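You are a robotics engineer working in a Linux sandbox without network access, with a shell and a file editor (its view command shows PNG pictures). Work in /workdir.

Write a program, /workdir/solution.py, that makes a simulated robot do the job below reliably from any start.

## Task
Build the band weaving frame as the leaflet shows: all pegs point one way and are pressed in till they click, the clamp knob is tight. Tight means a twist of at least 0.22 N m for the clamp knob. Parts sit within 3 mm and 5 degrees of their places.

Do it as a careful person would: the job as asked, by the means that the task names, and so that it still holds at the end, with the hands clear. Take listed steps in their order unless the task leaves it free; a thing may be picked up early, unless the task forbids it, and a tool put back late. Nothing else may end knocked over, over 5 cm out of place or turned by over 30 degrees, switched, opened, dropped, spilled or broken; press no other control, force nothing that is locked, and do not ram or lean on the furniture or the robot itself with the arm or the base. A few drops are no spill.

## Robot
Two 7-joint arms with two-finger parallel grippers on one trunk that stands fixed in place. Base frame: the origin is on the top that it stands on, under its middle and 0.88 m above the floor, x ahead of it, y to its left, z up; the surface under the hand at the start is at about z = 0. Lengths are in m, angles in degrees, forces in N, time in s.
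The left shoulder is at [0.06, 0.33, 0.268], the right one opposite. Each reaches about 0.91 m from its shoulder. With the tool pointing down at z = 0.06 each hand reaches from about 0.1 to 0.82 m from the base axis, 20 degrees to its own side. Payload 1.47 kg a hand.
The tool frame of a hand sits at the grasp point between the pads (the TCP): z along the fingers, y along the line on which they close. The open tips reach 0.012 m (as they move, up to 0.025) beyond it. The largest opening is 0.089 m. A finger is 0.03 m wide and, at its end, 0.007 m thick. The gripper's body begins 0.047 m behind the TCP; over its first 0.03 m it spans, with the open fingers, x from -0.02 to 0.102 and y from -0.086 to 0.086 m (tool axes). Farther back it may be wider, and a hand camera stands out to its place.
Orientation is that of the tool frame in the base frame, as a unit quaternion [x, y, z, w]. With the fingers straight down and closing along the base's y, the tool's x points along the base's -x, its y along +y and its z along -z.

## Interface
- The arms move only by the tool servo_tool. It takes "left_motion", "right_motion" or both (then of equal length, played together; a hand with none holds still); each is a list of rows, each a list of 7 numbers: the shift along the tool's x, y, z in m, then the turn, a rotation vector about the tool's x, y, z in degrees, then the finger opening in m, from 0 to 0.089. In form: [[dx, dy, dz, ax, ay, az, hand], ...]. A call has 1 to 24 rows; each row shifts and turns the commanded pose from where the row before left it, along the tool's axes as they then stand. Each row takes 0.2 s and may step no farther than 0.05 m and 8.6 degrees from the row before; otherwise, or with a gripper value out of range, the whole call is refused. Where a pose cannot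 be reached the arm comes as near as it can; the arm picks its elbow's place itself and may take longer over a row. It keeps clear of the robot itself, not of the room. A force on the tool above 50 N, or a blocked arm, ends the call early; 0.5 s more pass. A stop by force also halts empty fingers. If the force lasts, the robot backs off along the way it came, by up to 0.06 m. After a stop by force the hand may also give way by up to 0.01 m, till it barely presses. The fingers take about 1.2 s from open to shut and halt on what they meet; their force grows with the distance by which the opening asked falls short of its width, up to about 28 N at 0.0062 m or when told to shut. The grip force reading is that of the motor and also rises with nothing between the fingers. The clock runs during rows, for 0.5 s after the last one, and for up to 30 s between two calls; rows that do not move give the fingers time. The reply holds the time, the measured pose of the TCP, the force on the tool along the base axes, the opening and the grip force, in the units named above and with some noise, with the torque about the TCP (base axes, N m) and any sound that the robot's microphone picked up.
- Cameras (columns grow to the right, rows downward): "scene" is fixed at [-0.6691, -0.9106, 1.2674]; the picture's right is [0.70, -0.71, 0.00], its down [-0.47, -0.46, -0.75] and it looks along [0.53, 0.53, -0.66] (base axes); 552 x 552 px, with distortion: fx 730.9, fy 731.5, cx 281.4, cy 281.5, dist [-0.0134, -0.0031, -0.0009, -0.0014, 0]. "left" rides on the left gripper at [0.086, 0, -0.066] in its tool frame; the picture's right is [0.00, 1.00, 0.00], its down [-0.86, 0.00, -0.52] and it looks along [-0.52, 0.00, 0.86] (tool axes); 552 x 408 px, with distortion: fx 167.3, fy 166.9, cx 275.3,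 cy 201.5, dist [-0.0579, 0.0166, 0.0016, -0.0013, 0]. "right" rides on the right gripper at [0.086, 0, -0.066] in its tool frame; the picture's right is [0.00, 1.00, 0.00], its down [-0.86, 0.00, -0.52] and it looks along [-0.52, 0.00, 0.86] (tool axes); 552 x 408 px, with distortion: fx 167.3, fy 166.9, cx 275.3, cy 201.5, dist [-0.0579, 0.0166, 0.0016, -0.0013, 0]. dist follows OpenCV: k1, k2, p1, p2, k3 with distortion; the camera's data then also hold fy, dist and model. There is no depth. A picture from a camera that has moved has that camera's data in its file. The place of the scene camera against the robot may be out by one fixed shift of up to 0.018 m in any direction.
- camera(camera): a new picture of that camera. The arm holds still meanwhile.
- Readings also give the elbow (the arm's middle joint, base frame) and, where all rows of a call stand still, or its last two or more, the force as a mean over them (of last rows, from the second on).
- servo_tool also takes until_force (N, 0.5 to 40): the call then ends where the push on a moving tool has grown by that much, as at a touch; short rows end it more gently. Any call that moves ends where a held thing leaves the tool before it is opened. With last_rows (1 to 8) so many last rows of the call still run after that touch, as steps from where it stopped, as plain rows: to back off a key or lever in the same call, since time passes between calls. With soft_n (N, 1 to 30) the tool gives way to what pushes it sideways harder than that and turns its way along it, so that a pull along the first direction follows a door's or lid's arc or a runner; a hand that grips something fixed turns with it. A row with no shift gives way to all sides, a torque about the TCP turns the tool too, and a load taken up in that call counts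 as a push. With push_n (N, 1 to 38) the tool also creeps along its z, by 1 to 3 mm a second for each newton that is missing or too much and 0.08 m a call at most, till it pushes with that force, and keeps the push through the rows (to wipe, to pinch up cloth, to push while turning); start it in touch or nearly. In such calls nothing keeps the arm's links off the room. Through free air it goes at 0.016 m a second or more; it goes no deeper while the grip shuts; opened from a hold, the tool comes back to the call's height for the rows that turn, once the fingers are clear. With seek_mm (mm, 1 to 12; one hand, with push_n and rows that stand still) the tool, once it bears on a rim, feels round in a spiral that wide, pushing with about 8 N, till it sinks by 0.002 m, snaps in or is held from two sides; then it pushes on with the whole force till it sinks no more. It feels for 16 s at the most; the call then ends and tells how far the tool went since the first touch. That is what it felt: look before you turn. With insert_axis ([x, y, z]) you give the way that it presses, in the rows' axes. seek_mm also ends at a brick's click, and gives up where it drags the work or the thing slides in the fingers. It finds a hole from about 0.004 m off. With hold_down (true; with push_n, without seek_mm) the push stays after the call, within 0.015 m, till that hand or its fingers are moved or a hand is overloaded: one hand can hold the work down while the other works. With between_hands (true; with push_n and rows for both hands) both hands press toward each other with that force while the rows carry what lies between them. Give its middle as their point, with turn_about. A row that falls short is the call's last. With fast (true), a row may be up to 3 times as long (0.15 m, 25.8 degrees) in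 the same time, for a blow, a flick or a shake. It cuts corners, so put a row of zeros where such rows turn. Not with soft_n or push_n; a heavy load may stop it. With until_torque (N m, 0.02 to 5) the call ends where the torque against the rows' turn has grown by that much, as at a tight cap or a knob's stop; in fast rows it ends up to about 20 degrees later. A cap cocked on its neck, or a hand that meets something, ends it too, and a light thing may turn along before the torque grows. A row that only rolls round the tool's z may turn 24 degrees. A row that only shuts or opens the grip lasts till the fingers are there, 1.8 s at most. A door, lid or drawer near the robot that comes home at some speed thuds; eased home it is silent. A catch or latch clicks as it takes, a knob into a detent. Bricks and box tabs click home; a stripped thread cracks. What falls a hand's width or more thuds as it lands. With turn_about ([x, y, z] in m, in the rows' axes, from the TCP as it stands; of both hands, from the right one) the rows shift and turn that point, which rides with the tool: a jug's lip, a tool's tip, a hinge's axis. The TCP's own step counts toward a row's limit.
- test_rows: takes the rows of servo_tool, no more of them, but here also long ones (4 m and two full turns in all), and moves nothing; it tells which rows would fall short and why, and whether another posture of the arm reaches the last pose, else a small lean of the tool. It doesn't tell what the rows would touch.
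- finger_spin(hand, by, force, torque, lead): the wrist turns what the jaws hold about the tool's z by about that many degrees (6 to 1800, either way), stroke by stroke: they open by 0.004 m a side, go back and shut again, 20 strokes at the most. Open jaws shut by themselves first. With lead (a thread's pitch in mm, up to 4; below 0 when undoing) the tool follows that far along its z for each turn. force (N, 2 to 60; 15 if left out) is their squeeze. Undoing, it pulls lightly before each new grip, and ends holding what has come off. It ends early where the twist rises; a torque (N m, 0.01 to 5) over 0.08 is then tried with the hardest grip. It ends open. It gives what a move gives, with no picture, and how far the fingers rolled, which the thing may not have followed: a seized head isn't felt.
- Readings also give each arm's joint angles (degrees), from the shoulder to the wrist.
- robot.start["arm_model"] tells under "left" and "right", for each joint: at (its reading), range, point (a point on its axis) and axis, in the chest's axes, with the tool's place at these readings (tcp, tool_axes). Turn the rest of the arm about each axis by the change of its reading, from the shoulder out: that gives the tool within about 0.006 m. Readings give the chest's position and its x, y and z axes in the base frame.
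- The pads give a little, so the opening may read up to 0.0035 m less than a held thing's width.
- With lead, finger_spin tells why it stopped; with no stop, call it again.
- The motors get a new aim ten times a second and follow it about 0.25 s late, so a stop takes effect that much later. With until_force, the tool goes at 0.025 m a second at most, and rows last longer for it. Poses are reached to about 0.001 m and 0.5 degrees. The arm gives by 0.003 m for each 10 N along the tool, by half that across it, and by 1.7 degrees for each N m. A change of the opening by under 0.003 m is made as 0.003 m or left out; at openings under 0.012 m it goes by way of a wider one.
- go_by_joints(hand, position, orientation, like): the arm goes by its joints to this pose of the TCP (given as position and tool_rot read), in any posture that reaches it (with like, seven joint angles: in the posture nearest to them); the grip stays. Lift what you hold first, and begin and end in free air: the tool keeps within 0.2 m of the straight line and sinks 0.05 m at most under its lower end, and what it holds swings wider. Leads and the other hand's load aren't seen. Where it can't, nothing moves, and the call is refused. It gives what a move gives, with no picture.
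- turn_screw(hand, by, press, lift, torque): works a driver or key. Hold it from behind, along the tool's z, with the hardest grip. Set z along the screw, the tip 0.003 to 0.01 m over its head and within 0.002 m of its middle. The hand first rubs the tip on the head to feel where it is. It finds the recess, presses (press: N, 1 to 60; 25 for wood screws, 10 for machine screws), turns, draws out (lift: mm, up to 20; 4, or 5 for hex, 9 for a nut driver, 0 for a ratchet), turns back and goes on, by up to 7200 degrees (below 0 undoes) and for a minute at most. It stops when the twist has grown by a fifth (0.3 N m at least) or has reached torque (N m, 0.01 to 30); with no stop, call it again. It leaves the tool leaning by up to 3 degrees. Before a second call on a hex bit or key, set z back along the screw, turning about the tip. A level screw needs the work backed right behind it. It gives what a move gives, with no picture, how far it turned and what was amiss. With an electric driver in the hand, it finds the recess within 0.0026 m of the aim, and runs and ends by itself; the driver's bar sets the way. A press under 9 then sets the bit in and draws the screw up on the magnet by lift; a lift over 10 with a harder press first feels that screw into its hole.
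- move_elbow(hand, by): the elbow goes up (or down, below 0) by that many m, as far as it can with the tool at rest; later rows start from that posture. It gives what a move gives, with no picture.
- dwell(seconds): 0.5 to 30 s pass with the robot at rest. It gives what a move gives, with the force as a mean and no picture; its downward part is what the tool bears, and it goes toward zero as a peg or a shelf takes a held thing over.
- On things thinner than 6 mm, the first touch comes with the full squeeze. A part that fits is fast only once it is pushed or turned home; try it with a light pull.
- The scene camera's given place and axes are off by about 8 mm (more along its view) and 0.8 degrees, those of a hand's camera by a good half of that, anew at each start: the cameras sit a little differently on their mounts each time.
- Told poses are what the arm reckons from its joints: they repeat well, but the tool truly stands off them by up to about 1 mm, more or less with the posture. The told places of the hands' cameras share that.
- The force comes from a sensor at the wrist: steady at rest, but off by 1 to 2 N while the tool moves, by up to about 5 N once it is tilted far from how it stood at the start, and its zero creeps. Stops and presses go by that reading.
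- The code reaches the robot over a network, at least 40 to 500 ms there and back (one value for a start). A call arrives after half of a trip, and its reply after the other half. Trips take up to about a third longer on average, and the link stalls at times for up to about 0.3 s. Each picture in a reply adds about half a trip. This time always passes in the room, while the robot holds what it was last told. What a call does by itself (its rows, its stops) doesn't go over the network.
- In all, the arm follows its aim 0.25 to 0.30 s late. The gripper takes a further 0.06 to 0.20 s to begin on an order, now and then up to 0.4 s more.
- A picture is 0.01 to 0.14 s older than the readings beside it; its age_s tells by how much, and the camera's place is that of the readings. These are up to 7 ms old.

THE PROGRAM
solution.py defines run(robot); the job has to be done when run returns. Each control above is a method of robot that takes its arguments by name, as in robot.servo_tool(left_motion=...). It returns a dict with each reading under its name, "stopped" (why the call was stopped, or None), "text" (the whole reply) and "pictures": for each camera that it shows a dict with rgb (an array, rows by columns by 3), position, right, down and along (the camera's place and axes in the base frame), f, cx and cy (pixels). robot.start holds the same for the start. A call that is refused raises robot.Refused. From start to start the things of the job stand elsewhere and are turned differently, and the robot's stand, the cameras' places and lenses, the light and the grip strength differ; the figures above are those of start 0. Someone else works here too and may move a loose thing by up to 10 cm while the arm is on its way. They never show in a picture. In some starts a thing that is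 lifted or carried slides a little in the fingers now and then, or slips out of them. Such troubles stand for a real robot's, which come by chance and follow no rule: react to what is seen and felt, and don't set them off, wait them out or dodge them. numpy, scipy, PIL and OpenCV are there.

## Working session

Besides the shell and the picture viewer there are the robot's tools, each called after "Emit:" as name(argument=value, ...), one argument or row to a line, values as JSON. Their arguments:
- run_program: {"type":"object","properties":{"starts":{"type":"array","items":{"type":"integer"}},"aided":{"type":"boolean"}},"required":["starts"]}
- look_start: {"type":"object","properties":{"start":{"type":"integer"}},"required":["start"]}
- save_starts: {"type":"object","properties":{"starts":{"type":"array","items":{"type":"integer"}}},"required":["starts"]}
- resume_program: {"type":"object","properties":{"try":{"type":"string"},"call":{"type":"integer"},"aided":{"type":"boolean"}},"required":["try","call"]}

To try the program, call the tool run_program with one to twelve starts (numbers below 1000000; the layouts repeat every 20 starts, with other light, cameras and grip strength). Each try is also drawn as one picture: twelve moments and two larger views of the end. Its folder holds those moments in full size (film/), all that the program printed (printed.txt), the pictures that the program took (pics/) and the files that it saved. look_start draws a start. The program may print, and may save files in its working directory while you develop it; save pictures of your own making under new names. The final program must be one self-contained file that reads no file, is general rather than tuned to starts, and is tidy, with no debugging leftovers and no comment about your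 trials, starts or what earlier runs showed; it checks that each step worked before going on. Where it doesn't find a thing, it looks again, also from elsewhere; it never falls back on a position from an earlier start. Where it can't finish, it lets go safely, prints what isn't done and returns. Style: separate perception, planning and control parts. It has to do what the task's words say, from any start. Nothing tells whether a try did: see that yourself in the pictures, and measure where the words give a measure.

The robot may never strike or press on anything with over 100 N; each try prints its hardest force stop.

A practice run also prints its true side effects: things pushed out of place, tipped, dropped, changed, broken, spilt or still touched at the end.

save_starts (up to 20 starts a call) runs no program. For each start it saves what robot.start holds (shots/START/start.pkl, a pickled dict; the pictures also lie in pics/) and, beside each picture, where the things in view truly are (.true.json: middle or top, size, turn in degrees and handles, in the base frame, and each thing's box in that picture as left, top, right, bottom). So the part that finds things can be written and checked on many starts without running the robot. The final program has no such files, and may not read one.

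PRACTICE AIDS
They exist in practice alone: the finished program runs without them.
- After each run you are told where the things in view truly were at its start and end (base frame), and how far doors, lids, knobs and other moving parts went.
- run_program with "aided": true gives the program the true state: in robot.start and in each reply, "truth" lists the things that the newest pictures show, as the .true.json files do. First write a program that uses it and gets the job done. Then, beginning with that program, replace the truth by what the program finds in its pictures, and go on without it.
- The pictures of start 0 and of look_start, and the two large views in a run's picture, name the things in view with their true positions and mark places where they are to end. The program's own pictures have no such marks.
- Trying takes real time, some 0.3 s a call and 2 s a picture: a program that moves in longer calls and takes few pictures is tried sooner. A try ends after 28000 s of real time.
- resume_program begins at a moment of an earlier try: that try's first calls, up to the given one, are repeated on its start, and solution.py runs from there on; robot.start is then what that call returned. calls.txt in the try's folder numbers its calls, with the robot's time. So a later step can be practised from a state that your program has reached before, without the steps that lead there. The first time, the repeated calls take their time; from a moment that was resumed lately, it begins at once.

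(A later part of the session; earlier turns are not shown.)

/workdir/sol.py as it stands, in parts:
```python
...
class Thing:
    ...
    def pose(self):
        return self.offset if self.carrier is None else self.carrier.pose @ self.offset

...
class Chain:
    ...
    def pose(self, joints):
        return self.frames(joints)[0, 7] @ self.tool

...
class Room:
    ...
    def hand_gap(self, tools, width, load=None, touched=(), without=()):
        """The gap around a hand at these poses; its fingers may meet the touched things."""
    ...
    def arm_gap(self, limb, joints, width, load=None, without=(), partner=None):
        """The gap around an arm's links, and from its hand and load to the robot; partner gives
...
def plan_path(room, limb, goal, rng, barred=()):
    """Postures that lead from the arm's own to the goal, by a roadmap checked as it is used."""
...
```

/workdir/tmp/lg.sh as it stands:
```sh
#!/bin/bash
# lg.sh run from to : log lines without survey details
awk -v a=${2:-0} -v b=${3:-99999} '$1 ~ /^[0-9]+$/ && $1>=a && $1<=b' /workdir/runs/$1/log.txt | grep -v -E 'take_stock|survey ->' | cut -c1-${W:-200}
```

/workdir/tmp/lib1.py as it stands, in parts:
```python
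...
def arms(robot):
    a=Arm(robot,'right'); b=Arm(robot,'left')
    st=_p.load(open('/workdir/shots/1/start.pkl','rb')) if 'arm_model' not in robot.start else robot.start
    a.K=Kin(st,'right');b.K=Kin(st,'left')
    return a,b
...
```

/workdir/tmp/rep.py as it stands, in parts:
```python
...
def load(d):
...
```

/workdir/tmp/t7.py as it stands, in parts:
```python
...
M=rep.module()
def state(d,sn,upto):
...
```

```bash
cd /workdir/tmp; cat > calls.py <<'EOF'
"""calls.py RUN from to [hand]: compact list of calls"""
import pickle,sys,numpy as np
np.set_printoptions(precision=1,suppress=True,linewidth=200)
d,a,b=sys.argv[1],int(sys.argv[2]),int(sys.argv[3]); hands=sys.argv[4:] or ['left','right']
with open(f'/workdir/runs/{d}/rec.pkl','rb') as f:
    while True:
        try: n,name,kw,r=pickle.load(f)
        except EOFError: break
        if n>b: break
        if n<a or name=='camera': continue
        if isinstance(r,str): print(n,name,'REFUSED',r[:100]); continue
        mv=''.join(f' {k[0]}{len(v)}' for k,v in kw.items() if k.endswith('motion')); o={k:(round(v,2) if isinstance(v,float) else v) for k,v in kw.items() if k in('until_force','until_torque','seek_mm','push_n')}
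        print(n,name[:2],mv,o or '',' | '.join(f"{np.array(r[h+'_position'])*1e3} F{np.array(r.get(h+'_mean force',r[h+'_ft_force']))} M{np.round(r[h+'_wrist_torque'],2).tolist()} w{r[h+'_width']*1e3:.1f}" for h in hands),(r['stopped'] or '')[:int(__import__('os').environ.get('S',0))], 'STOP' if r['stopped'] else '')
EOF
S=200 python3 calls.py 029_start4 202 232 left; python3 calls.py 029_start1 196 211 right;  W=190 ./lg.sh 029_start17 150 700 | awk '/STEP peg 1/{f=1} f' | grep -v -E 'views|side_views' | head -120
```

```text
202 se  r13 {'until_force': 4.0} [348.7  57.1  99.8] F[-0.1 -0.1 -0.1] M[0.03, 0.03, 0.02] w15.7  
203 se  l2  [340.9  55.2  98.6] F[-0.3  0.3 -0.5] M[-0.03, -0.01, 0.03] w15.7  
204 se  l2  [341.2  55.4 100.5] F[-0.1  0.   0.2] M[0.02, 0.0, 0.01] w15.7  
205 se  l2  [341.3  55.4  99.1] F[-0.3 -0.5 -0.3] M[0.08, -0.01, 0.0] w15.7  
206 se  l10 {'until_force': 4.0} [335.6  54.   99.9] F[-0.2 -0.1  0.6] M[-0.03, 0.05, 0.05] w15.7 stopped in row 6 (left hand): the force on the tool changed by as much as was asked; the commanded pose now lies on the row's line, as far along as the tool got STOP
207 se  l3  [335.6  54.   99.9] F[-0.3  0.2 -0. ] M[-0.01, -0.03, 0.04] w15.7  
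208 se  l7 {'until_force': 3.93} [332.7  53.8 100.5] F[ 0.1 -0.2  0.2] M[0.03, 0.03, 0.02] w15.7 stopped in row 4 (left hand): the force on the tool changed by as much as was asked; the commanded pose now lies on the row's line, as far along as the tool got STOP
209 se  l3  [332.9  53.8 100.1] F[0.1 0.3 0.2] M[0.01, 0.02, 0.01] w15.7  
210 se  l6 {'until_force': 3.48} [332.7  53.8 100.1] F[-0.1  0.1 -0.3] M[0.0, -0.01, 0.03] w15.7 stopped in row 3 (left hand): the force on the tool changed by as much as was asked; the commanded pose now lies on the row's line, as far along as the tool got STOP
211 se  l3  [332.8  53.9 100.2] F[-0.1  0.1 -0.4] M[-0.01, -0.01, 0.03] w15.7  
212 se  l2  [341.4  53.8  98.9] F[-0.4  0.2 -0.3] M[-0.02, -0.03, 0.03] w15.7  
213 se  l2  [341.3  55.3  99.9] F[0.1 0.2 0. ] M[-0.02, 0.04, 0.03] w15.7  
214 se  l10 {'until_force': 4.0} [332.6  53.9 100.2] F[-0.1 -0.1 -0.3] M[-0.05, -0.03, 0.06] w15.7 stopped in row 7 (left hand): the force on the tool changed by as much as was asked; the commanded pose now lies on the row's line, as far along as the tool got STOP
215 se  l3  [332.8  54.  100.2] F[-0.3  0.  -0.5] M[-0.02, -0.05, 0.03] w15.7  
216 se  l6 {'until_force': 4.0} [332.6  54.1 100.2] F[-0.1 -0.3 -0.7] M[0.02, -0.04, 0.03] w15.7 stopped in row 3 (left hand): the force on the tool changed by as much as was asked; the commanded pose now lies on the row's line, as far along as the tool got STOP
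217 se  l3  [332.7  54.1 100.2] F[-0.1  0.  -0.6] M[-0.04, -0.01, 0.04] w15.7  
218 se  l2  [340.7  55.3  98.6] F[-0.3 -0.1 -0.2] M[0.02, -0.01, 0.02] w15.7  
219 se  l2  [341.4  54.4  99.8] F[-0.1  0.2 -0.1] M[-0.01, 0.02, 0.03] w15.7  
220 se  l2  [340.8  56.   98.7] F[-0.2  0.1 -0.2] M[0.0, 0.0, 0.02] w15.7  
221 se  l2  [341.1  54.5  99.4] F[ 0.   0.3 -0.1] M[-0.03, 0.04, 0.03] w15.7  
222 se  l10 {'until_force': 4.0} [332.9  53.7 100.1] F[0.6 0.  0.4] M[-0.03, 0.05, 0.05] w15.7 stopped in row 7 (left hand): the force on the tool changed by as much as was asked; the commanded pose now lies on the row's line, as far along as the tool got STOP
223 se  l3  [333.2  53.7  99.8] F[0.5 0.2 1.6] M[-0.04, 0.18, 0.02] w15.7  
224 se  l6 {'until_force': 3.49} [332.5  53.7 100. ] F[0.4 0.1 0.6] M[-0.05, 0.03, 0.06] w15.7 stopped in row 3 (left hand): the force on the tool changed by as much as was asked; the commanded pose now lies on the row's line, as far along as the tool got STOP
225 se  l3  [332.8  53.7  99.8] F[0.3 0.3 1.5] M[-0.03, 0.15, 0.03] w15.7  
226 se  l2  [340.8  56.8  99.8] F[-0.3 -0.1  0.1] M[0.02, 0.0, 0.02] w15.7  
227 se  l2  [340.3  55.   99.8] F[-0.1  0.2 -0.1] M[-0.02, 0.02, 0.02] w15.7  
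228 se  l2  [341.5  56.  100.6] F[-0.3  0.1 -0.2] M[0.0, 0.0, 0.02] w15.7  
229 se  l10 {'until_force': 4.0} [332.6  54.3  99.9] F[ 0.8 -0.2 -0.7] M[-0.01, -0.04, 0.05] w15.7 stopped in row 7 (left hand): the force on the tool changed by as much as was asked; the commanded pose now lies on the row's line, as far along as the tool got STOP
230 se  l3  [332.6  54.4  99.9] F[ 0.4 -0.4 -0.7] M[-0.02, -0.03, 0.07] w15.7  
231 se  l6 {'until_force': 3.36} [332.7  54.5 100.1] F[ 1.   0.4 -0.6] M[0.03, -0.02, 0.02] w15.7 stopped in row 3 (left hand): the force on the tool changed by as much as was asked; the commanded pose now lies on the row's line, as far along as the tool got STOP
232 se  l3  [332.7  54.4 100.1] F[ 1.2  1.1 -0.7] M[-0.02, -0.04, 0.0] w15.7  
196 se  l13 {'until_force': 4.0} [339.1 -37.4 102.1] F[ 0.3 -0.3 -0.3] M[0.05, 0.05, -0.01] w15.5  
197 se  r2  [329.9 -38.6 102.1] F[ 0.4 -0.4 -0.1] M[0.06, 0.05, -0.01] w15.5  
198 se  r2  [330.8 -37.7 101.8] F[ 0.3 -0.1  0. ] M[0.01, 0.04, 0.0] w15.5  
199 se  r10 {'until_force': 4.0} [324.1 -38.5 102.6] F[-0.5 -0.6 -0.1] M[0.03, 0.08, 0.02] w15.5  STOP
200 se  r3  [324.5 -38.7 102.3] F[ 0.2 -1.   1.6] M[0.01, 0.17, 0.05] w15.5  
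201 se  r7 {'until_force': 4.0} [319.9 -39.  102.1] F[-0.5 -1.5  0.9] M[0.02, 0.12, 0.06] w15.5  STOP
202 se  r3  [320.  -38.8 101.9] F[-1.6 -2.5  2.4] M[-0.03, 0.27, 0.12] w15.5  
203 se  r5 {'until_force': 4.0} [319.7 -38.9 102.2] F[ 0.5 -2.1  2. ] M[-0.02, 0.17, 0.1] w15.5  STOP
204 se  r3  [319.7 -38.9 102.2] F[ 0.7 -2.2  2. ] M[-0.04, 0.16, 0.11] w15.5  
205 se  r2  [329.8 -38.  101.1] F[ 0.3 -0.3 -0.3] M[0.04, 0.05, -0.01] w15.5  
206 se  r2  [330.6 -37.3 102.1] F[ 0.3 -0.2 -0.2] M[0.02, 0.04, 0.0] w15.5  
207 se  r10 {'until_force': 4.0} [317.3 -39.5 102.5] F[ 0.5 -0.2  0. ] M[0.05, 0.06, -0.01] w15.5  STOP
208 se  r3  [317.4 -39.5 102.4] F[ 0.2 -0.2 -0.1] M[0.01, 0.08, -0.01] w15.5  
209 se  r3 {'until_force': 4.0} [317.  -39.5 102.9] F[ 0.5 -0.3 -0.1] M[0.02, 0.02, 0.02] w15.5  STOP
210 se  r3  [317.  -39.6 102.9] F[ 0.7 -0.3 -0.1] M[0.03, 0.05, 0.0] w15.5  
211 se  r3 l3  [317.  -39.6 102.9] F[ 0.8 -0.3 -0.1] M[0.03, 0.06, 0.01] w15.5  
 193    389 === STEP peg 1 of the short post
 193    389 first_pick -> g4 right c0.26 at[330 329  38] z[0.21, -0.0, -0.98] q[  71   60    0   58  -13   59 -103]  [5.7s]
 202    412 confirm True warp peg err[-0.6  0.3  0.7] yaw -90.1/-90.0 tilt 90 ev46/50,0.93
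 205    420 feel -> right left[ 0.3 -0.2  0.2] F[ 0.1 -0.4 -0.1] [0.0s]
 208    426 onward -> right c0.00 at[323 -73 101] z[-0.19, -0.09, -0.98] q[ 42   0   0 138   4  53  14] [1.0s]
 217    441 sight -> warp peg err[-1.2 -0.7 -0.2] yaw 115.6/116.0 tilt 90 ev40/41,0.70 slid[-1.2 -0.5 -0.9] [-0.   0.1 -0.1] | short post err[-0.8  0.2 -0.8] yaw 115.1/116.0 tilt 90 ev74/79,
 218    444 set_against 9 left c0.63 at[ 238 -112   99] z[0.45, 0.21, -0.87] q[ 79  18   0 119 -35  57 -52]
 226    462   feel -> left left[ 0.8  0.3 -0.5] F[-0.2 -0.5  0.2] [0.0s]
 226    462 slide_in 
 231    470   feel -> right left[-3.  -1.9 -1.2] F[ 0.2  0.1 -0. ] [0.0s]
 231    470 slide_in -> out 4.5 F[ 0.2  0.1 -0. ] [0.0s]
 231    470 squeeze 
 232    472   [323.8 -71.2 101.7] F[ 0.   0.  -0.1] | [ 237.6 -111.9   98.9] F[-0.2 -0.5  0.2]
 233    473   [323.8 -71.4 101.9] F[ 2.   1.2 -0.7] | [ 237.6 -111.9   98.9] F[-0.2 -0.5  0.2]
 234    474   [323.6 -71.6 102.2] F[ 3.2  2.2 -1.4] | [ 237.6 -111.9   98.9] F[-0.2 -0.5  0.2]
 235    476   MOVED short frame post [-3. -1.  0.] to [268. -98. 119.] yaw 116.0 115.0 tilt 88
 235    476   [322.7 -71.9 102.2] F[4.5 0.9 0.3] | [ 237.5 -111.9   98.9] F[-0.6 -0.6  0.2]
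 236    478   MOVED tall frame post [-2. -1.  0.] to [211.  24. 137.] yaw 115.0 115.0 tilt 89
 236    478   [322.2 -72.2 102.4] F[ 5.   1.6 -0.2] | [ 237.2 -112.    99. ] F[-1.5 -0.8  0.2]
 237    479   [321.6 -72.5 102.7] F[ 5.5  3.2 -1.3] | [ 237.2 -112.    99. ] F[-2.6 -1.6  0.2]
 238    480   [320.6 -72.9 103. ] F[ 6.9  2.5 -1.8] | [ 236.5 -112.3   98.8] F[-3.4 -1.9  0.2]
 239    482   MOVED tall frame post [2. 1. 0.] to [213.  25. 137.] yaw 115.0 115.0 tilt 90
 239    482   MOVED weaving frame base [-1. -2.  0.] to [299. -62.  53.] yaw 115.0 115.0 tilt 0
 239    482   [320.1 -73.  103.2] F[ 8.   3.  -2.6] | [ 236.5 -112.1   99.1] F[-4.8 -2.3  0.2]
 240    484   [319.1 -73.8 103.2] F[ 7.6  4.3 -1.2] | [ 236.8 -112.2   99.2] F[-6.4 -2.3  0.3]
 241    485   [318.  -74.3 102.8] F[ 8.1  3.1 -0.6] | [ 236.8 -112.2   99.2] F[-6.4 -2.4  0.3]
 242    486   ['heard: snap']
 242    486   [317.  -74.9 102.8] F[ 8.3  2.9 -0.4] | [ 236.9 -112.3   99.2] F[-7.9 -2.6  0.3]
 243    488   [317.5 -74.6 102.3] F[3.7 2.3 0.6] | [ 237.4 -111.8   99.6] F[-4.3 -2.9  0.2]
 244    489   [317.7 -74.5 101.7] F[2.1 1.3 0.1] | [ 237.4 -111.8   99.5] F[-2.5 -1.9  0.2]
 245    491   [317.7 -74.5 101.7] F[2.1 1.3 0.1] | [ 237.4 -111.9   99.5] F[-2.4 -1.8  0.3]
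 246    492   [317.9 -74.3 101.4] F[0.4 0.1 0.9] | [ 237.5 -111.8   99.5] F[-0.5 -0.5  0.4]
 246    492 squeeze -> True F[0.4 0.1 0.9] [-0.5 -0.5  0.4] [0.1s]
 248    497 feel -> right left[ 0.2 -0.   0.1] F[-0.1  0.1  0.1] [0.0s]
 249    499 feel -> left left[ 0.5 -0.   0.6] F[ 0.  -0.4  0.6] [0.0s]
 250    499 in_place -> True warp peg err[-0.6 -0.4 -0.6] yaw 114.9/115.0 tilt 90 ev35/39,0.94 [0.3s]
 250    499 === STEP peg 2 of the short post
 250    499 first_pick -> g18 left c1.48 at[221 382  41] z[-0.0, -0.41, -0.91] q[-38 -26   0 177  26  48 -59]  [5.5s]
 250    499 TROUBLE the right arm finds no clear way
 250    499 survey 
 310    625 === STEP peg 2 of the short post
 310    625 first_pick -> g10 left c1.75 at[211 378  38] z[0.21, -0.2, -0.96] q[ -63   -5    1  170 -141  -26   82]  [3.0s]
 317    641 confirm True dark peg err[ 0.2 -0.4  0.8] yaw -90.7/-90.0 tilt 90 ev57/58,0.96
 319    648 feel -> left left[ 0.9  0.6 -0.5] F[-0.5 -1.2  1.7] [0.0s]
 322    654 onward -> left c0.00 at[321 -73 151] z[-0.19, -0.09, -0.98] q[  52    9    0  119   14   55 -111] [1.0s]
 324    658 REFUSED go_by_joints it found no way there; nothing moved
 325    658 REFUSED go_by_joints it found no way there; nothing moved
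 335    676 sight -> dark peg err[ 1.2  1.3 -1. ] yaw 115.0/115.0 tilt 90 ev42/48,0.93 slid[ 2.   0.5 -1.5] [ 0.  -1.4 -0. ] | short post err[ 0.6  0.3 -0. ] yaw 115.0/115.0 tilt 90 ev74/84,
 337    681 set_against 31 right c0.95 at[ 229 -104   79] z[0.5, -0.05, -0.87] q[  70  -23   -3  170  -56   37 -151]
 348    704   feel -> right left[ 1.7  0.8 -0. ] F[-0.2 -0.4  0.3] [0.0s]
 348    704 slide_in 
 350    708   MOVED warp peg [-2. -1.  2.] to [306. -80.  89.] yaw 115.0 115.0 tilt 88
 351    709   feel -> left left[-8.9 -4.2 -0.2] F[1.8 0.4 0.2] [0.0s]
 352    710   MOVED warp peg [ 2.  1. -2.] to [308. -79.  87.] yaw 115.0 115.0 tilt 90
 354    714   MOVED warp peg [-2. -1.  2.] to [306. -80.  89.] yaw 115.0 115.0 tilt 88
 354    714   MOVED tall frame post [-3. -1.  0.] to [210.  24. 137.] yaw 115.0 115.0 tilt 89
 354    714   MOVED short frame post [-2. -1.  0.] to [266. -99. 119.] yaw 115.0 115.0 tilt 88
 355    716   feel -> left left[-7.6 -3.9 -0.5] F[ 1.9 -0.2  0.2] [0.0s]
 356    717   MOVED warp peg [ 2.  1. -2.] to [308. -79.  87.] yaw 115.0 115.0 tilt 90
 356    717   MOVED tall frame post [3. 1. 0.] to [213.  25. 137.] yaw 115.0 115.0 tilt 90
 356    717   MOVED short frame post [3. 2. 0.] to [269. -97. 119.] yaw 115.0 115.0 tilt 90
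 358    721   MOVED warp peg [-3. -2.  3.] to [305. -81.  90.] yaw 115.0 115.0 tilt 87
 358    721   MOVED tall frame post [-4. -2.  0.] to [209.  23. 137.] yaw 115.0 115.0 tilt 88
 358    721   MOVED short frame post [-5. -3.  1.] to [ 264. -100.  120.] yaw 115.0 115.0 tilt 87
 358    721   MOVED weaving frame base [-2. -1.  2.] to [297. -63.  55.] yaw 115.0 115.0 tilt 2
 359    723   feel -> left left[-2.9 -1.3  0.2] F[ 1.8  0.2 -0.2] [0.0s]
 359    723 slide_in -> out 4.1 F[ 1.8  0.2 -0.2] [0.0s]
 359    723 squeeze 
 360    724   [320.7 -72.3 151.5] F[ 1.8  0.2 -0.2] | [ 226.2 -104.7   80.4] F[ 0.5 -0.2 -0.5]
 361    726   [320.3 -72.8 151.4] F[ 1.9  0.6 -0.3] | [ 226.1 -104.7   80.4] F[ 0.2 -0.3 -0.5]
 362    727   [319.6 -72.9 151.7] F[ 3.6 -0.1 -0.7] | [ 226.1 -104.7   80.1] F[-1.1 -0.6 -0.9]
 363    729   MOVED tall frame post [-2. -1.  0.] to [207.  22. 137.] yaw 115.0 115.0 tilt 88
 363    729   [319.2 -73.2 151.9] F[ 4.2  1.6 -0.4] | [ 226.  -104.9   80.3] F[-2.1 -1.3 -0.8]
 364    730   [319.  -73.4 151.6] F[ 4.8  2.  -0.7] | [ 226.2 -104.9   80.2] F[-2.6 -1.8 -0.9]
 365    732   [318.1 -73.3 151.9] F[ 6.   1.3 -1. ] | [ 225.9 -105.1   80.1] F[-3.5 -2.  -1.2]
 366    733   [318.  -73.9 151.8] F[6.5 3.4 0.5] | [ 225.9 -105.4   80. ] F[-4.8 -3.  -0.6]
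 367    735   [316.3 -74.5 152. ] F[ 6.6  2.  -1.1] | [ 226.4 -105.    80.2] F[-4.4 -2.5 -0.1]
 368    736   [315.9 -74.4 152.1] F[ 7.6  1.8 -1.4] | [ 226.2 -105.    80.2] F[-4.9 -2.5 -0.1]
 369    738   [316.1 -74.7 152.1] F[8.1 4.5 0.5] | [ 226.4 -105.1   80.2] F[-6.3 -3.5 -0.1]
 370    739   [315.7 -74.8 151.9] F[9.3 4.1 0.4] | [ 226.2 -105.2   80.2] F[-6.8 -3.6 -0.5]
 371    741   MOVED warp peg [-2. -1.  0.] to [303. -82.  90.] yaw 115.0 115.0 tilt 86
 371    741   MOVED short frame post [-2. -1.  0.] to [ 262. -101.  120.] yaw 115.0 115.0 tilt 86
 371    741   [315.3 -75.  152. ] F[10.4  4.5  0.2] | [ 226.  -105.4   80.1] F[-7.6 -4.  -0.6]
 372    742   [315.  -75.  152.1] F[11.8  5.4  0. ] | [ 226.  -105.5   80.1] F[-9.8 -4.8  0. ]
 373    744   [314.7 -75.2 152.2] F[12.7  6.1 -0. ] | [ 225.9 -105.6   80. ] F[-10.3  -5.1  -0.1]
 374    745   [314.4 -75.  152.4] F[14.5  5.7 -0.6] | [ 225.9 -105.6   80. ] F[-12.6  -5.9   0.6]
 375    746   [313.6 -75.4 152.8] F[15.1  6.1 -0.3] | [ 226.4 -105.4   80.1] F[-14.2  -6.9   1.6]
 376    748   [313.3 -75.4 153. ] F[15.7  6.1 -0.7] | [ 226.5 -105.4   80.2] F[-13.9  -6.5   1. ]
 377    750   [312.9 -75.3 153. ] F[16.5  6.8 -0.7] | [ 226.4 -105.4   80.2] F[-14.3  -6.5   0.8]
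 378    751   [312.7 -75.7 153. ] F[17.6  8.   0.6] | [ 226.4 -105.8   80.2] F[-15.2  -6.4  -0.9]
 379    752   [312.  -76.6 153.6] F[17.9  8.   0.1] | [ 226.2 -106.2   80.1] F[-15.5  -7.   -1.2]
 380    754   [311.7 -76.9 153.6] F[18.6  9.   0.7] | [ 226.4 -106.1   80.1] F[-17.  -10.1   2.5]
 381    755   ['heard: snap']
 381    755   [308.3 -78.2 153.5] F[17.   6.7  0.6] | [ 227.2 -105.4   80.4] F[-15.1  -8.6   0.7]
 382    757   [308.2 -78.2 153.5] F[11.9  4.6  1.2] | [ 226.6 -105.6   80.9] F[-7.7 -5.3  0.3]
 383    758   [307.8 -78.5 153.3] F[7.4 3.3 2.2] | [ 225.5 -105.5   80.9] F[-3.3 -3.  -0.7]
 384    760   [307.4 -78.7 153.1] F[5.6 1.3 0.7] | [ 224.9 -105.7   80.9] F[-1.7 -1.2 -1.2]
 385    761   [307.2 -78.6 153. ] F[4.7 0.7 0.6] | [ 224.7 -105.7   80.9] F[-0.6 -0.6 -1.1]
 386    763   [307.5 -78.9 152.9] F[3.1 0.9 1. ] | [ 224.  -106.4   81.1] F[ 0.5 -0.3 -0.4]
 386    763 squeeze -> True F[3.1 0.9 1. ] [ 0.5 -0.3 -0.4] [0.1s]
 387    765 MOVED dark heddle peg [ 9.  4. -4.] to [309. -79. 135.] yaw 115.0 116.0 tilt 93
 387    765 MOVED warp peg [ 5.  2. -4.] to [308. -80.  86.] yaw 115.0 114.0 tilt 91
 387    765 MOVED tall frame post [5. 3. 0.] to [212.  25. 137.] yaw 115.0 115.0 tilt 90
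 387    765 MOVED short frame post [ 7.  4. -1.] to [269. -97. 119.] yaw 115.0 115.0 tilt 91
 387    765 MOVED weaving frame base [ 1.  1. -2.] to [298. -62.  53.] yaw 115.0 115.0 tilt 0
 388    768 feel -> left left[1.4 0.2 1. ] F[-0.7 -1.1  0.2] [0.0s]
 389    770 feel -> right left[-0.1  0.1  0.4] F[ 0.8 -0.2 -0.5] [0.0s]
 390    770 in_place -> True dark peg err[0.7 0.5 1. ] yaw 114.6/116.0 tilt 93 ev17/21,0.97 [0.3s]
 390    770 === STEP peg 3 of the short post
 390    770 first_pick -> g2 right c0.20 at[335 283  35] z[-0.0, -0.0, -1.0] q[  66   53    0   70    0   57 -114]  [6.4s]
 404    804 confirm True warp peg err[0.3 0.5 0.3] yaw -90.1/-90.0 tilt 90 ev44/52,0.96
 406    810 feel -> right left[ 0.5 -0.1  0.6] F[-0.4 -0.1 -0.1] [0.0s]
 409    817 onward -> right c0.00 at[318 -74 197] z[-0.02, -0.01, -1.0] q[ 43 -18   1 140   1  59  19] [0.9s]
 419    836 sight -> warp peg err[-0.1 -0.2  0.2] yaw 115.0/115.0 tilt 91 ev47/52,0.72 slid[ 0.   0.1 -0.2] [ 0.   0.5 -0.2] | short post err[ 0.8 -0.1 -0.8] yaw 114.5/115.0 tilt 91 ev81/84,
 420    839 set_against 23 left c0.54 at[ 235 -104  194] z[0.69, -0.07, -0.72] q[ 84  -2   0 133 -57  54 -64]
 426    854   feel -> left left[ 0.1 -0.4 -0.5] F[-0.6 -1.4  0.4] [0.0s]
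 426    854 slide_in 
 430    862   MOVED dark heddle peg [-2. -1.  1.] to [307. -80. 136.] yaw 116.0 115.0 tilt 92
 430    862   feel -> right left[-1.2 -0.8 -0.3] F[2.3 1.4 1.9] [0.0s]
 430    862 slide_in -> out 2.4 F[2.3 1.4 1.9] [0.0s]
```

```bash
cd /workdir/tmp; W=190 ./lg.sh 029_start17 430 700 | grep -v -E 'side_views' | awk '!/\| \[/ || NR%3==0' | head -90; cat > t15.py <<'EOF'
from t7 import *
np.set_printoptions(precision=3)
for d,sn in (('029_start1',227),('029_start17',250)):
    job,rec=state(d,sn,sn); room=job.room; del rec
    for h,a in job.control.arms.items():
        print(d,h,a.joints.round(),a.pose[:3,3],a.width,'hand',room.hand_gap(a.pose[None],a.width),'arm',room.arm_gap(a,a.joints[None],a.width))
        t0=time.time()
        try: print('   ',len(M.plan_path(room,a,M.REST,np.random.default_rng(0))))
        except M.Trouble as e: print('   ',e)
        print('   ',time.time()-t0)
EOF
python3 t15.py
```

```text
 430    862   MOVED dark heddle peg [-2. -1.  1.] to [307. -80. 136.] yaw 116.0 115.0 tilt 92
 430    862   feel -> right left[-1.2 -0.8 -0.3] F[2.3 1.4 1.9] [0.0s]
 430    862 slide_in -> out 2.4 F[2.3 1.4 1.9] [0.0s]
 430    862 squeeze 
 432    864   MOVED short frame post [-2. -1.  0.] to [267. -98. 119.] yaw 115.0 115.0 tilt 90
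 433    866   MOVED warp peg [-2.  0.  2.] to [306. -80.  88.] yaw 114.0 115.0 tilt 89
 433    866   [316.1 -76.1 196.6] F[4.  2.5 1.2] | [ 230.7 -105.1  193.8] F[-4.1 -3.7 -0.8]
 436    870   [314.3 -77.3 197.3] F[8.  3.7 0.7] | [ 230.6 -105.2  193.9] F[-7.9 -4.8 -1.4]
 439    875   ['heard: snap']
 441    878   [312.7 -78.  196.5] F[4.3 2.1 2.2] | [ 233.4 -104.   194.6] F[-5.  -3.5  0.3]
 442    879 squeeze -> True F[3.  1.2 2.8] [-3.9 -2.8  0.7] [0.0s]
 443    881 MOVED dark heddle peg [ 2.  1. -1.] to [309. -79. 135.] yaw 115.0 116.0 tilt 93
 443    881 MOVED warp peg [ 2.  0. -2.] to [308. -80.  86.] yaw 115.0 114.0 tilt 91
 443    881 MOVED warp peg [ 2.  1. -1.] to [310. -79. 185.] yaw 114.0 114.0 tilt 92
 443    881 MOVED short frame post [2. 1. 0.] to [269. -97. 119.] yaw 115.0 115.0 tilt 91
 444    884 feel -> right left[-0.2 -0.3 -0. ] F[-0.7 -0.4 -0.1] [0.0s]
 445    886 feel -> left left[-0.7 -0.3 -0.2] F[-0.1 -1.1  0. ] [0.0s]
 446    886 in_place -> True warp peg err[-1.1  0.2  0.6] yaw 114.7/114.0 tilt 92 ev28/39,0.96 [0.3s]
 446    886 === STEP peg 1 of the tall post
 446    886 first_pick -> g1 right c0.91 at[288 372  38] z[0.1, 0.21, -0.97] q[  66   59   10   64  -15   45 -100]  [2.7s]
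 459    914 confirm True warp peg err[-0.   0.9  0.5] yaw -89.2/-90.0 tilt 90 ev47/51,0.93
 461    921 feel -> right left[-0.3  0.  -0.5] F[-0.8 -0.9  1.7] [0.0s]
 464    927 onward -> right c0.00 at[302  67  98] z[-0.09, -0.05, -0.99] q[ 57  13   0 123   4  49  30] [0.4s]
 473    944    views ['29/32', '38/39'] side mount [-0.3  0.1 -0.7]
 473    944 sight -> warp peg err[1.7 0.7 1.6] yaw 114.7/115.0 tilt 90 ev38/39,0.85 slid[1.1 0.7 1.7] [0.  0.2 0.2] | tall post err[ 0.6 -0.7 -0.2] yaw 114.3/115.0 tilt 90 ev76/80,0.86 [0.5s
 474    947 set_against 4 left c0.93 at[184   4  96] z[0.29, 0.41, -0.86] q[ 81   6   0 134 -23  65 -30]
 475    950 TROUBLE the left arm finds no clear way
 475    950 survey 
 525   1047 === STEP peg 1 of the tall post
 525   1047 onward -> right c0.00 at[302  66  97] z[-0.1, -0.03, -0.99] q[ 57  13   0 123   5  49  29] [0.4s]
 534   1068 MOVED warp peg [5. 4. 0.] to [279.  56.  83.] yaw 114.0 114.0 tilt 90
 539   1074    views ['27/31', '39/39'] side mount [-0.6  0.1 -0.8]
 539   1074 sight -> warp peg err[0.9 0.5 0.8] yaw 114.3/114.0 tilt 90 ev39/39,0.84 slid[-0.   0.2 -0.1] [0.  0.2 0. ] | tall post err[ 0.5 -0.  -0.1] yaw 114.3/115.0 tilt 90 ev73/79,0.87 [0
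 540   1077 set_against 4 left c1.00 at[183   3  91] z[0.41, 0.58, -0.71] q[ 86  17   0 124 -27  78 -24]
 548   1109   feel -> left left[-0.3 -0.1  0.4] F[-0.5 -0.7  0.2] [0.0s]
 548   1109 slide_in 
 554   1119   MOVED tall frame post [-2. -2.  0.] to [210.  23. 137.] yaw 115.0 115.0 tilt 89
 557   1123   feel -> right left[-7.1 -2.7  0. ] F[-0.2 -0.2  0.4] [0.0s]
 558   1124   MOVED tall frame post [1. 2. 0.] to [211.  25. 137.] yaw 115.0 115.0 tilt 90
 562   1131   feel -> right left[-6.7 -3.2 -0.3] F[-0.6 -0.2  0.1] [0.0s]
 564   1135   MOVED tall frame post [-1. -2.  0.] to [210.  23. 137.] yaw 115.0 115.0 tilt 89
 571   1146   feel -> right left[-5.2 -2.4  0.3] F[-0.1 -0.3  0.7] [0.0s]
 577   1155   MOVED warp peg [-2.  0.  1.] to [308. -79. 186.] yaw 114.0 115.0 tilt 92
 577   1155   MOVED weaving frame base [-2. -1.  0.] to [296. -63.  53.] yaw 115.0 115.0 tilt 0
 582   1163   feel -> right left[-5.  -2.3 -0.3] F[-0.4 -0.4 -0.2] [0.0s]
 584   1166   MOVED tall frame post [-3.  0.  0.] to [207.  23. 137.] yaw 115.0 115.0 tilt 89
 586   1169   MOVED dark heddle peg [-2.  0.  1.] to [307. -79. 136.] yaw 116.0 116.0 tilt 92
 591   1176   feel -> right left[-8.7 -3.9  0.2] F[-0.1 -0.3  0.2] [0.0s]
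 598   1187   feel -> right left[-8.3 -3.6 -0.6] F[-0.  -0.2  0.4] [0.0s]
 600   1190   MOVED short frame post [-2. -1.  0.] to [267. -98. 119.] yaw 115.0 116.0 tilt 91
 603   1195   feel -> right left[-8.1 -3.1  1. ] F[ 0.3 -0.2  0.6] [0.0s]
 608   1203   MOVED warp peg [-3.  0.  0.] to [305. -80.  86.] yaw 114.0 116.0 tilt 92
 609   1204   feel -> right left[-7.3 -3.5 -0.7] F[ 0.3 -0.3  0.3] [0.0s]
 619   1219   MOVED tall frame post [-2. -1.  0.] to [205.  22. 137.] yaw 115.0 116.0 tilt 89
 620   1220   feel -> right left[-7.  -2.6  0.7] F[-0.2 -0.3  0.3] [0.0s]
 625   1229   feel -> right left[-6.7 -3.1 -1. ] F[-0.3 -0.3  0.1] [0.0s]
 632   1240   feel -> right left[-5.5 -2.5  0. ] F[ 0.  -0.1  0.1] [0.0s]
 637   1248   feel -> right left[-4.8 -2.6 -0.3] F[ 0.2 -0.4  0.5] [0.0s]
 641   1255   MOVED weaving frame base [-3.  0.  0.] to [293. -63.  53.] yaw 115.0 116.0 tilt 0
 643   1258   MOVED tall frame post [-2. -1.  0.] to [203.  21. 137.] yaw 116.0 116.0 tilt 89
 644   1259   feel -> right left[-4.6 -2.3 -0.7] F[-0.2 -0.3  0. ] [0.0s]
 649   1268   feel -> right left[-4.1 -1.6 -0.6] F[ 0.1 -0.2  0.2] [0.0s]
 649   1268 slide_in -> out 5.4 F[ 0.1 -0.2  0.2] [0.4s]
 649   1268 squeeze 
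 651   1271   [303.3  67.7  96.8] F[1.5 0.6 0.1] | [174.6  -1.6  90.2] F[-0.5 -0.5  0.4]
 653   1274   MOVED warp peg [-3.  0.  0.] to [305. -79. 186.] yaw 115.0 116.0 tilt 92
 653   1274   [303.1  67.5  97.5] F[4.7 1.6 0.6] | [174.2  -1.5  90.5] F[-0.9 -0.7  0.5]
 654   1275   MOVED dark heddle peg [-3.  0.  0.] to [304. -79. 136.] yaw 116.0 117.0 tilt 92
 654   1275   MOVED short frame post [-2. -1.  0.] to [265. -99. 119.] yaw 116.0 117.0 tilt 91
 654   1275   [302.7  67.3  97.9] F[6.  2.3 0.4] | [174.2  -1.6  90.6] F[-2.3 -1.4  0.4]
 656   1278   MOVED tall frame post [-2. -2.  0.] to [201.  19. 137.] yaw 116.0 117.0 tilt 89
 656   1278   [301.7  66.6  98.8] F[7.4 3.3 0.3] | [174.   -1.7  90.9] F[-4.1 -2.2  0.2]
 659   1283   [301.   66.8 100.7] F[11.6  5.   1.2] | [174.3  -2.2  90.8] F[-8.6 -3.1  0.8]
 662   1287   [299.2  65.7 102.4] F[14.2  6.3  1.9] | [174.3  -2.1  90.9] F[-11.1  -5.6  -1.9]
 665   1292   [297.1  64.9 103.9] F[16.9  7.2  2.7] | [174.4  -2.1  90.9] F[-15.6  -4.8   0.9]
 668   1296   [295.9  64.  106.6] F[18.5  7.9  3.6] | [174.4  -1.9  90.9] F[-15.9  -7.   -0.2]
 669   1298   MOVED tall frame post [2. 1. 0.] to [203.  20. 137.] yaw 117.0 117.0 tilt 90
 670   1299   [293.5  63.  107.5] F[19.2  8.   4.2] | [174.7  -1.7  91.1] F[-18.4  -6.5  -0. ]
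 673   1304   [291.9  62.5 107.7] F[15.5  6.6  3.9] | [174.5  -1.4  90.9] F[-13.5  -6.3  -0.4]
 676   1308   [292.3  62.8 104.6] F[4.3 2.2 3.2] | [173.4  -2.1  90.4] F[-3.  -3.4  1.4]
 679   1312   [292.2  63.9 102.8] F[ 0.9 -0.4  0.9] | [172.8  -2.   90.5] F[-1.3 -1.   0.2]
 679   1312 squeeze -> False F[ 0.9 -0.4  0.9] [-1.3 -1.   0.2] [0.1s]
 681   1317 feel -> right left[-0.1  0.4  0.6] F[-0.8 -0.7  0. ] [0.0s]
 681   1317 TROUBLE the peg has not clicked
029_start1 left [ 78.  13.   4. 125. -32.  62. -42.] [ 0.204 -0.068  0.1  ] 0.0 hand [0.023] arm [0.04]
    the left arm finds no clear way
    8.989607334136963
029_start1 right [ 44.  -3.   0. 134.   8.  57.  35.] [ 0.319 -0.04   0.141] 0.0312 hand [0.019] arm [0.037]
    the right arm finds no clear way
    13.407772064208984
029_start17 left [ 82.  18.  -0. 118. -34.  59. -52.] [ 0.223 -0.119  0.099] 0.0 hand [0.017] arm [0.04]
    the left arm finds no clear way
    9.318195819854736
029_start17 right [ 42.  -4.   0. 135.   4.  60.  15.] [ 0.325 -0.071  0.14 ] 0.0312 hand [0.022] arm [0.04]
    the right arm finds no clear way
    10.236098051071167
```

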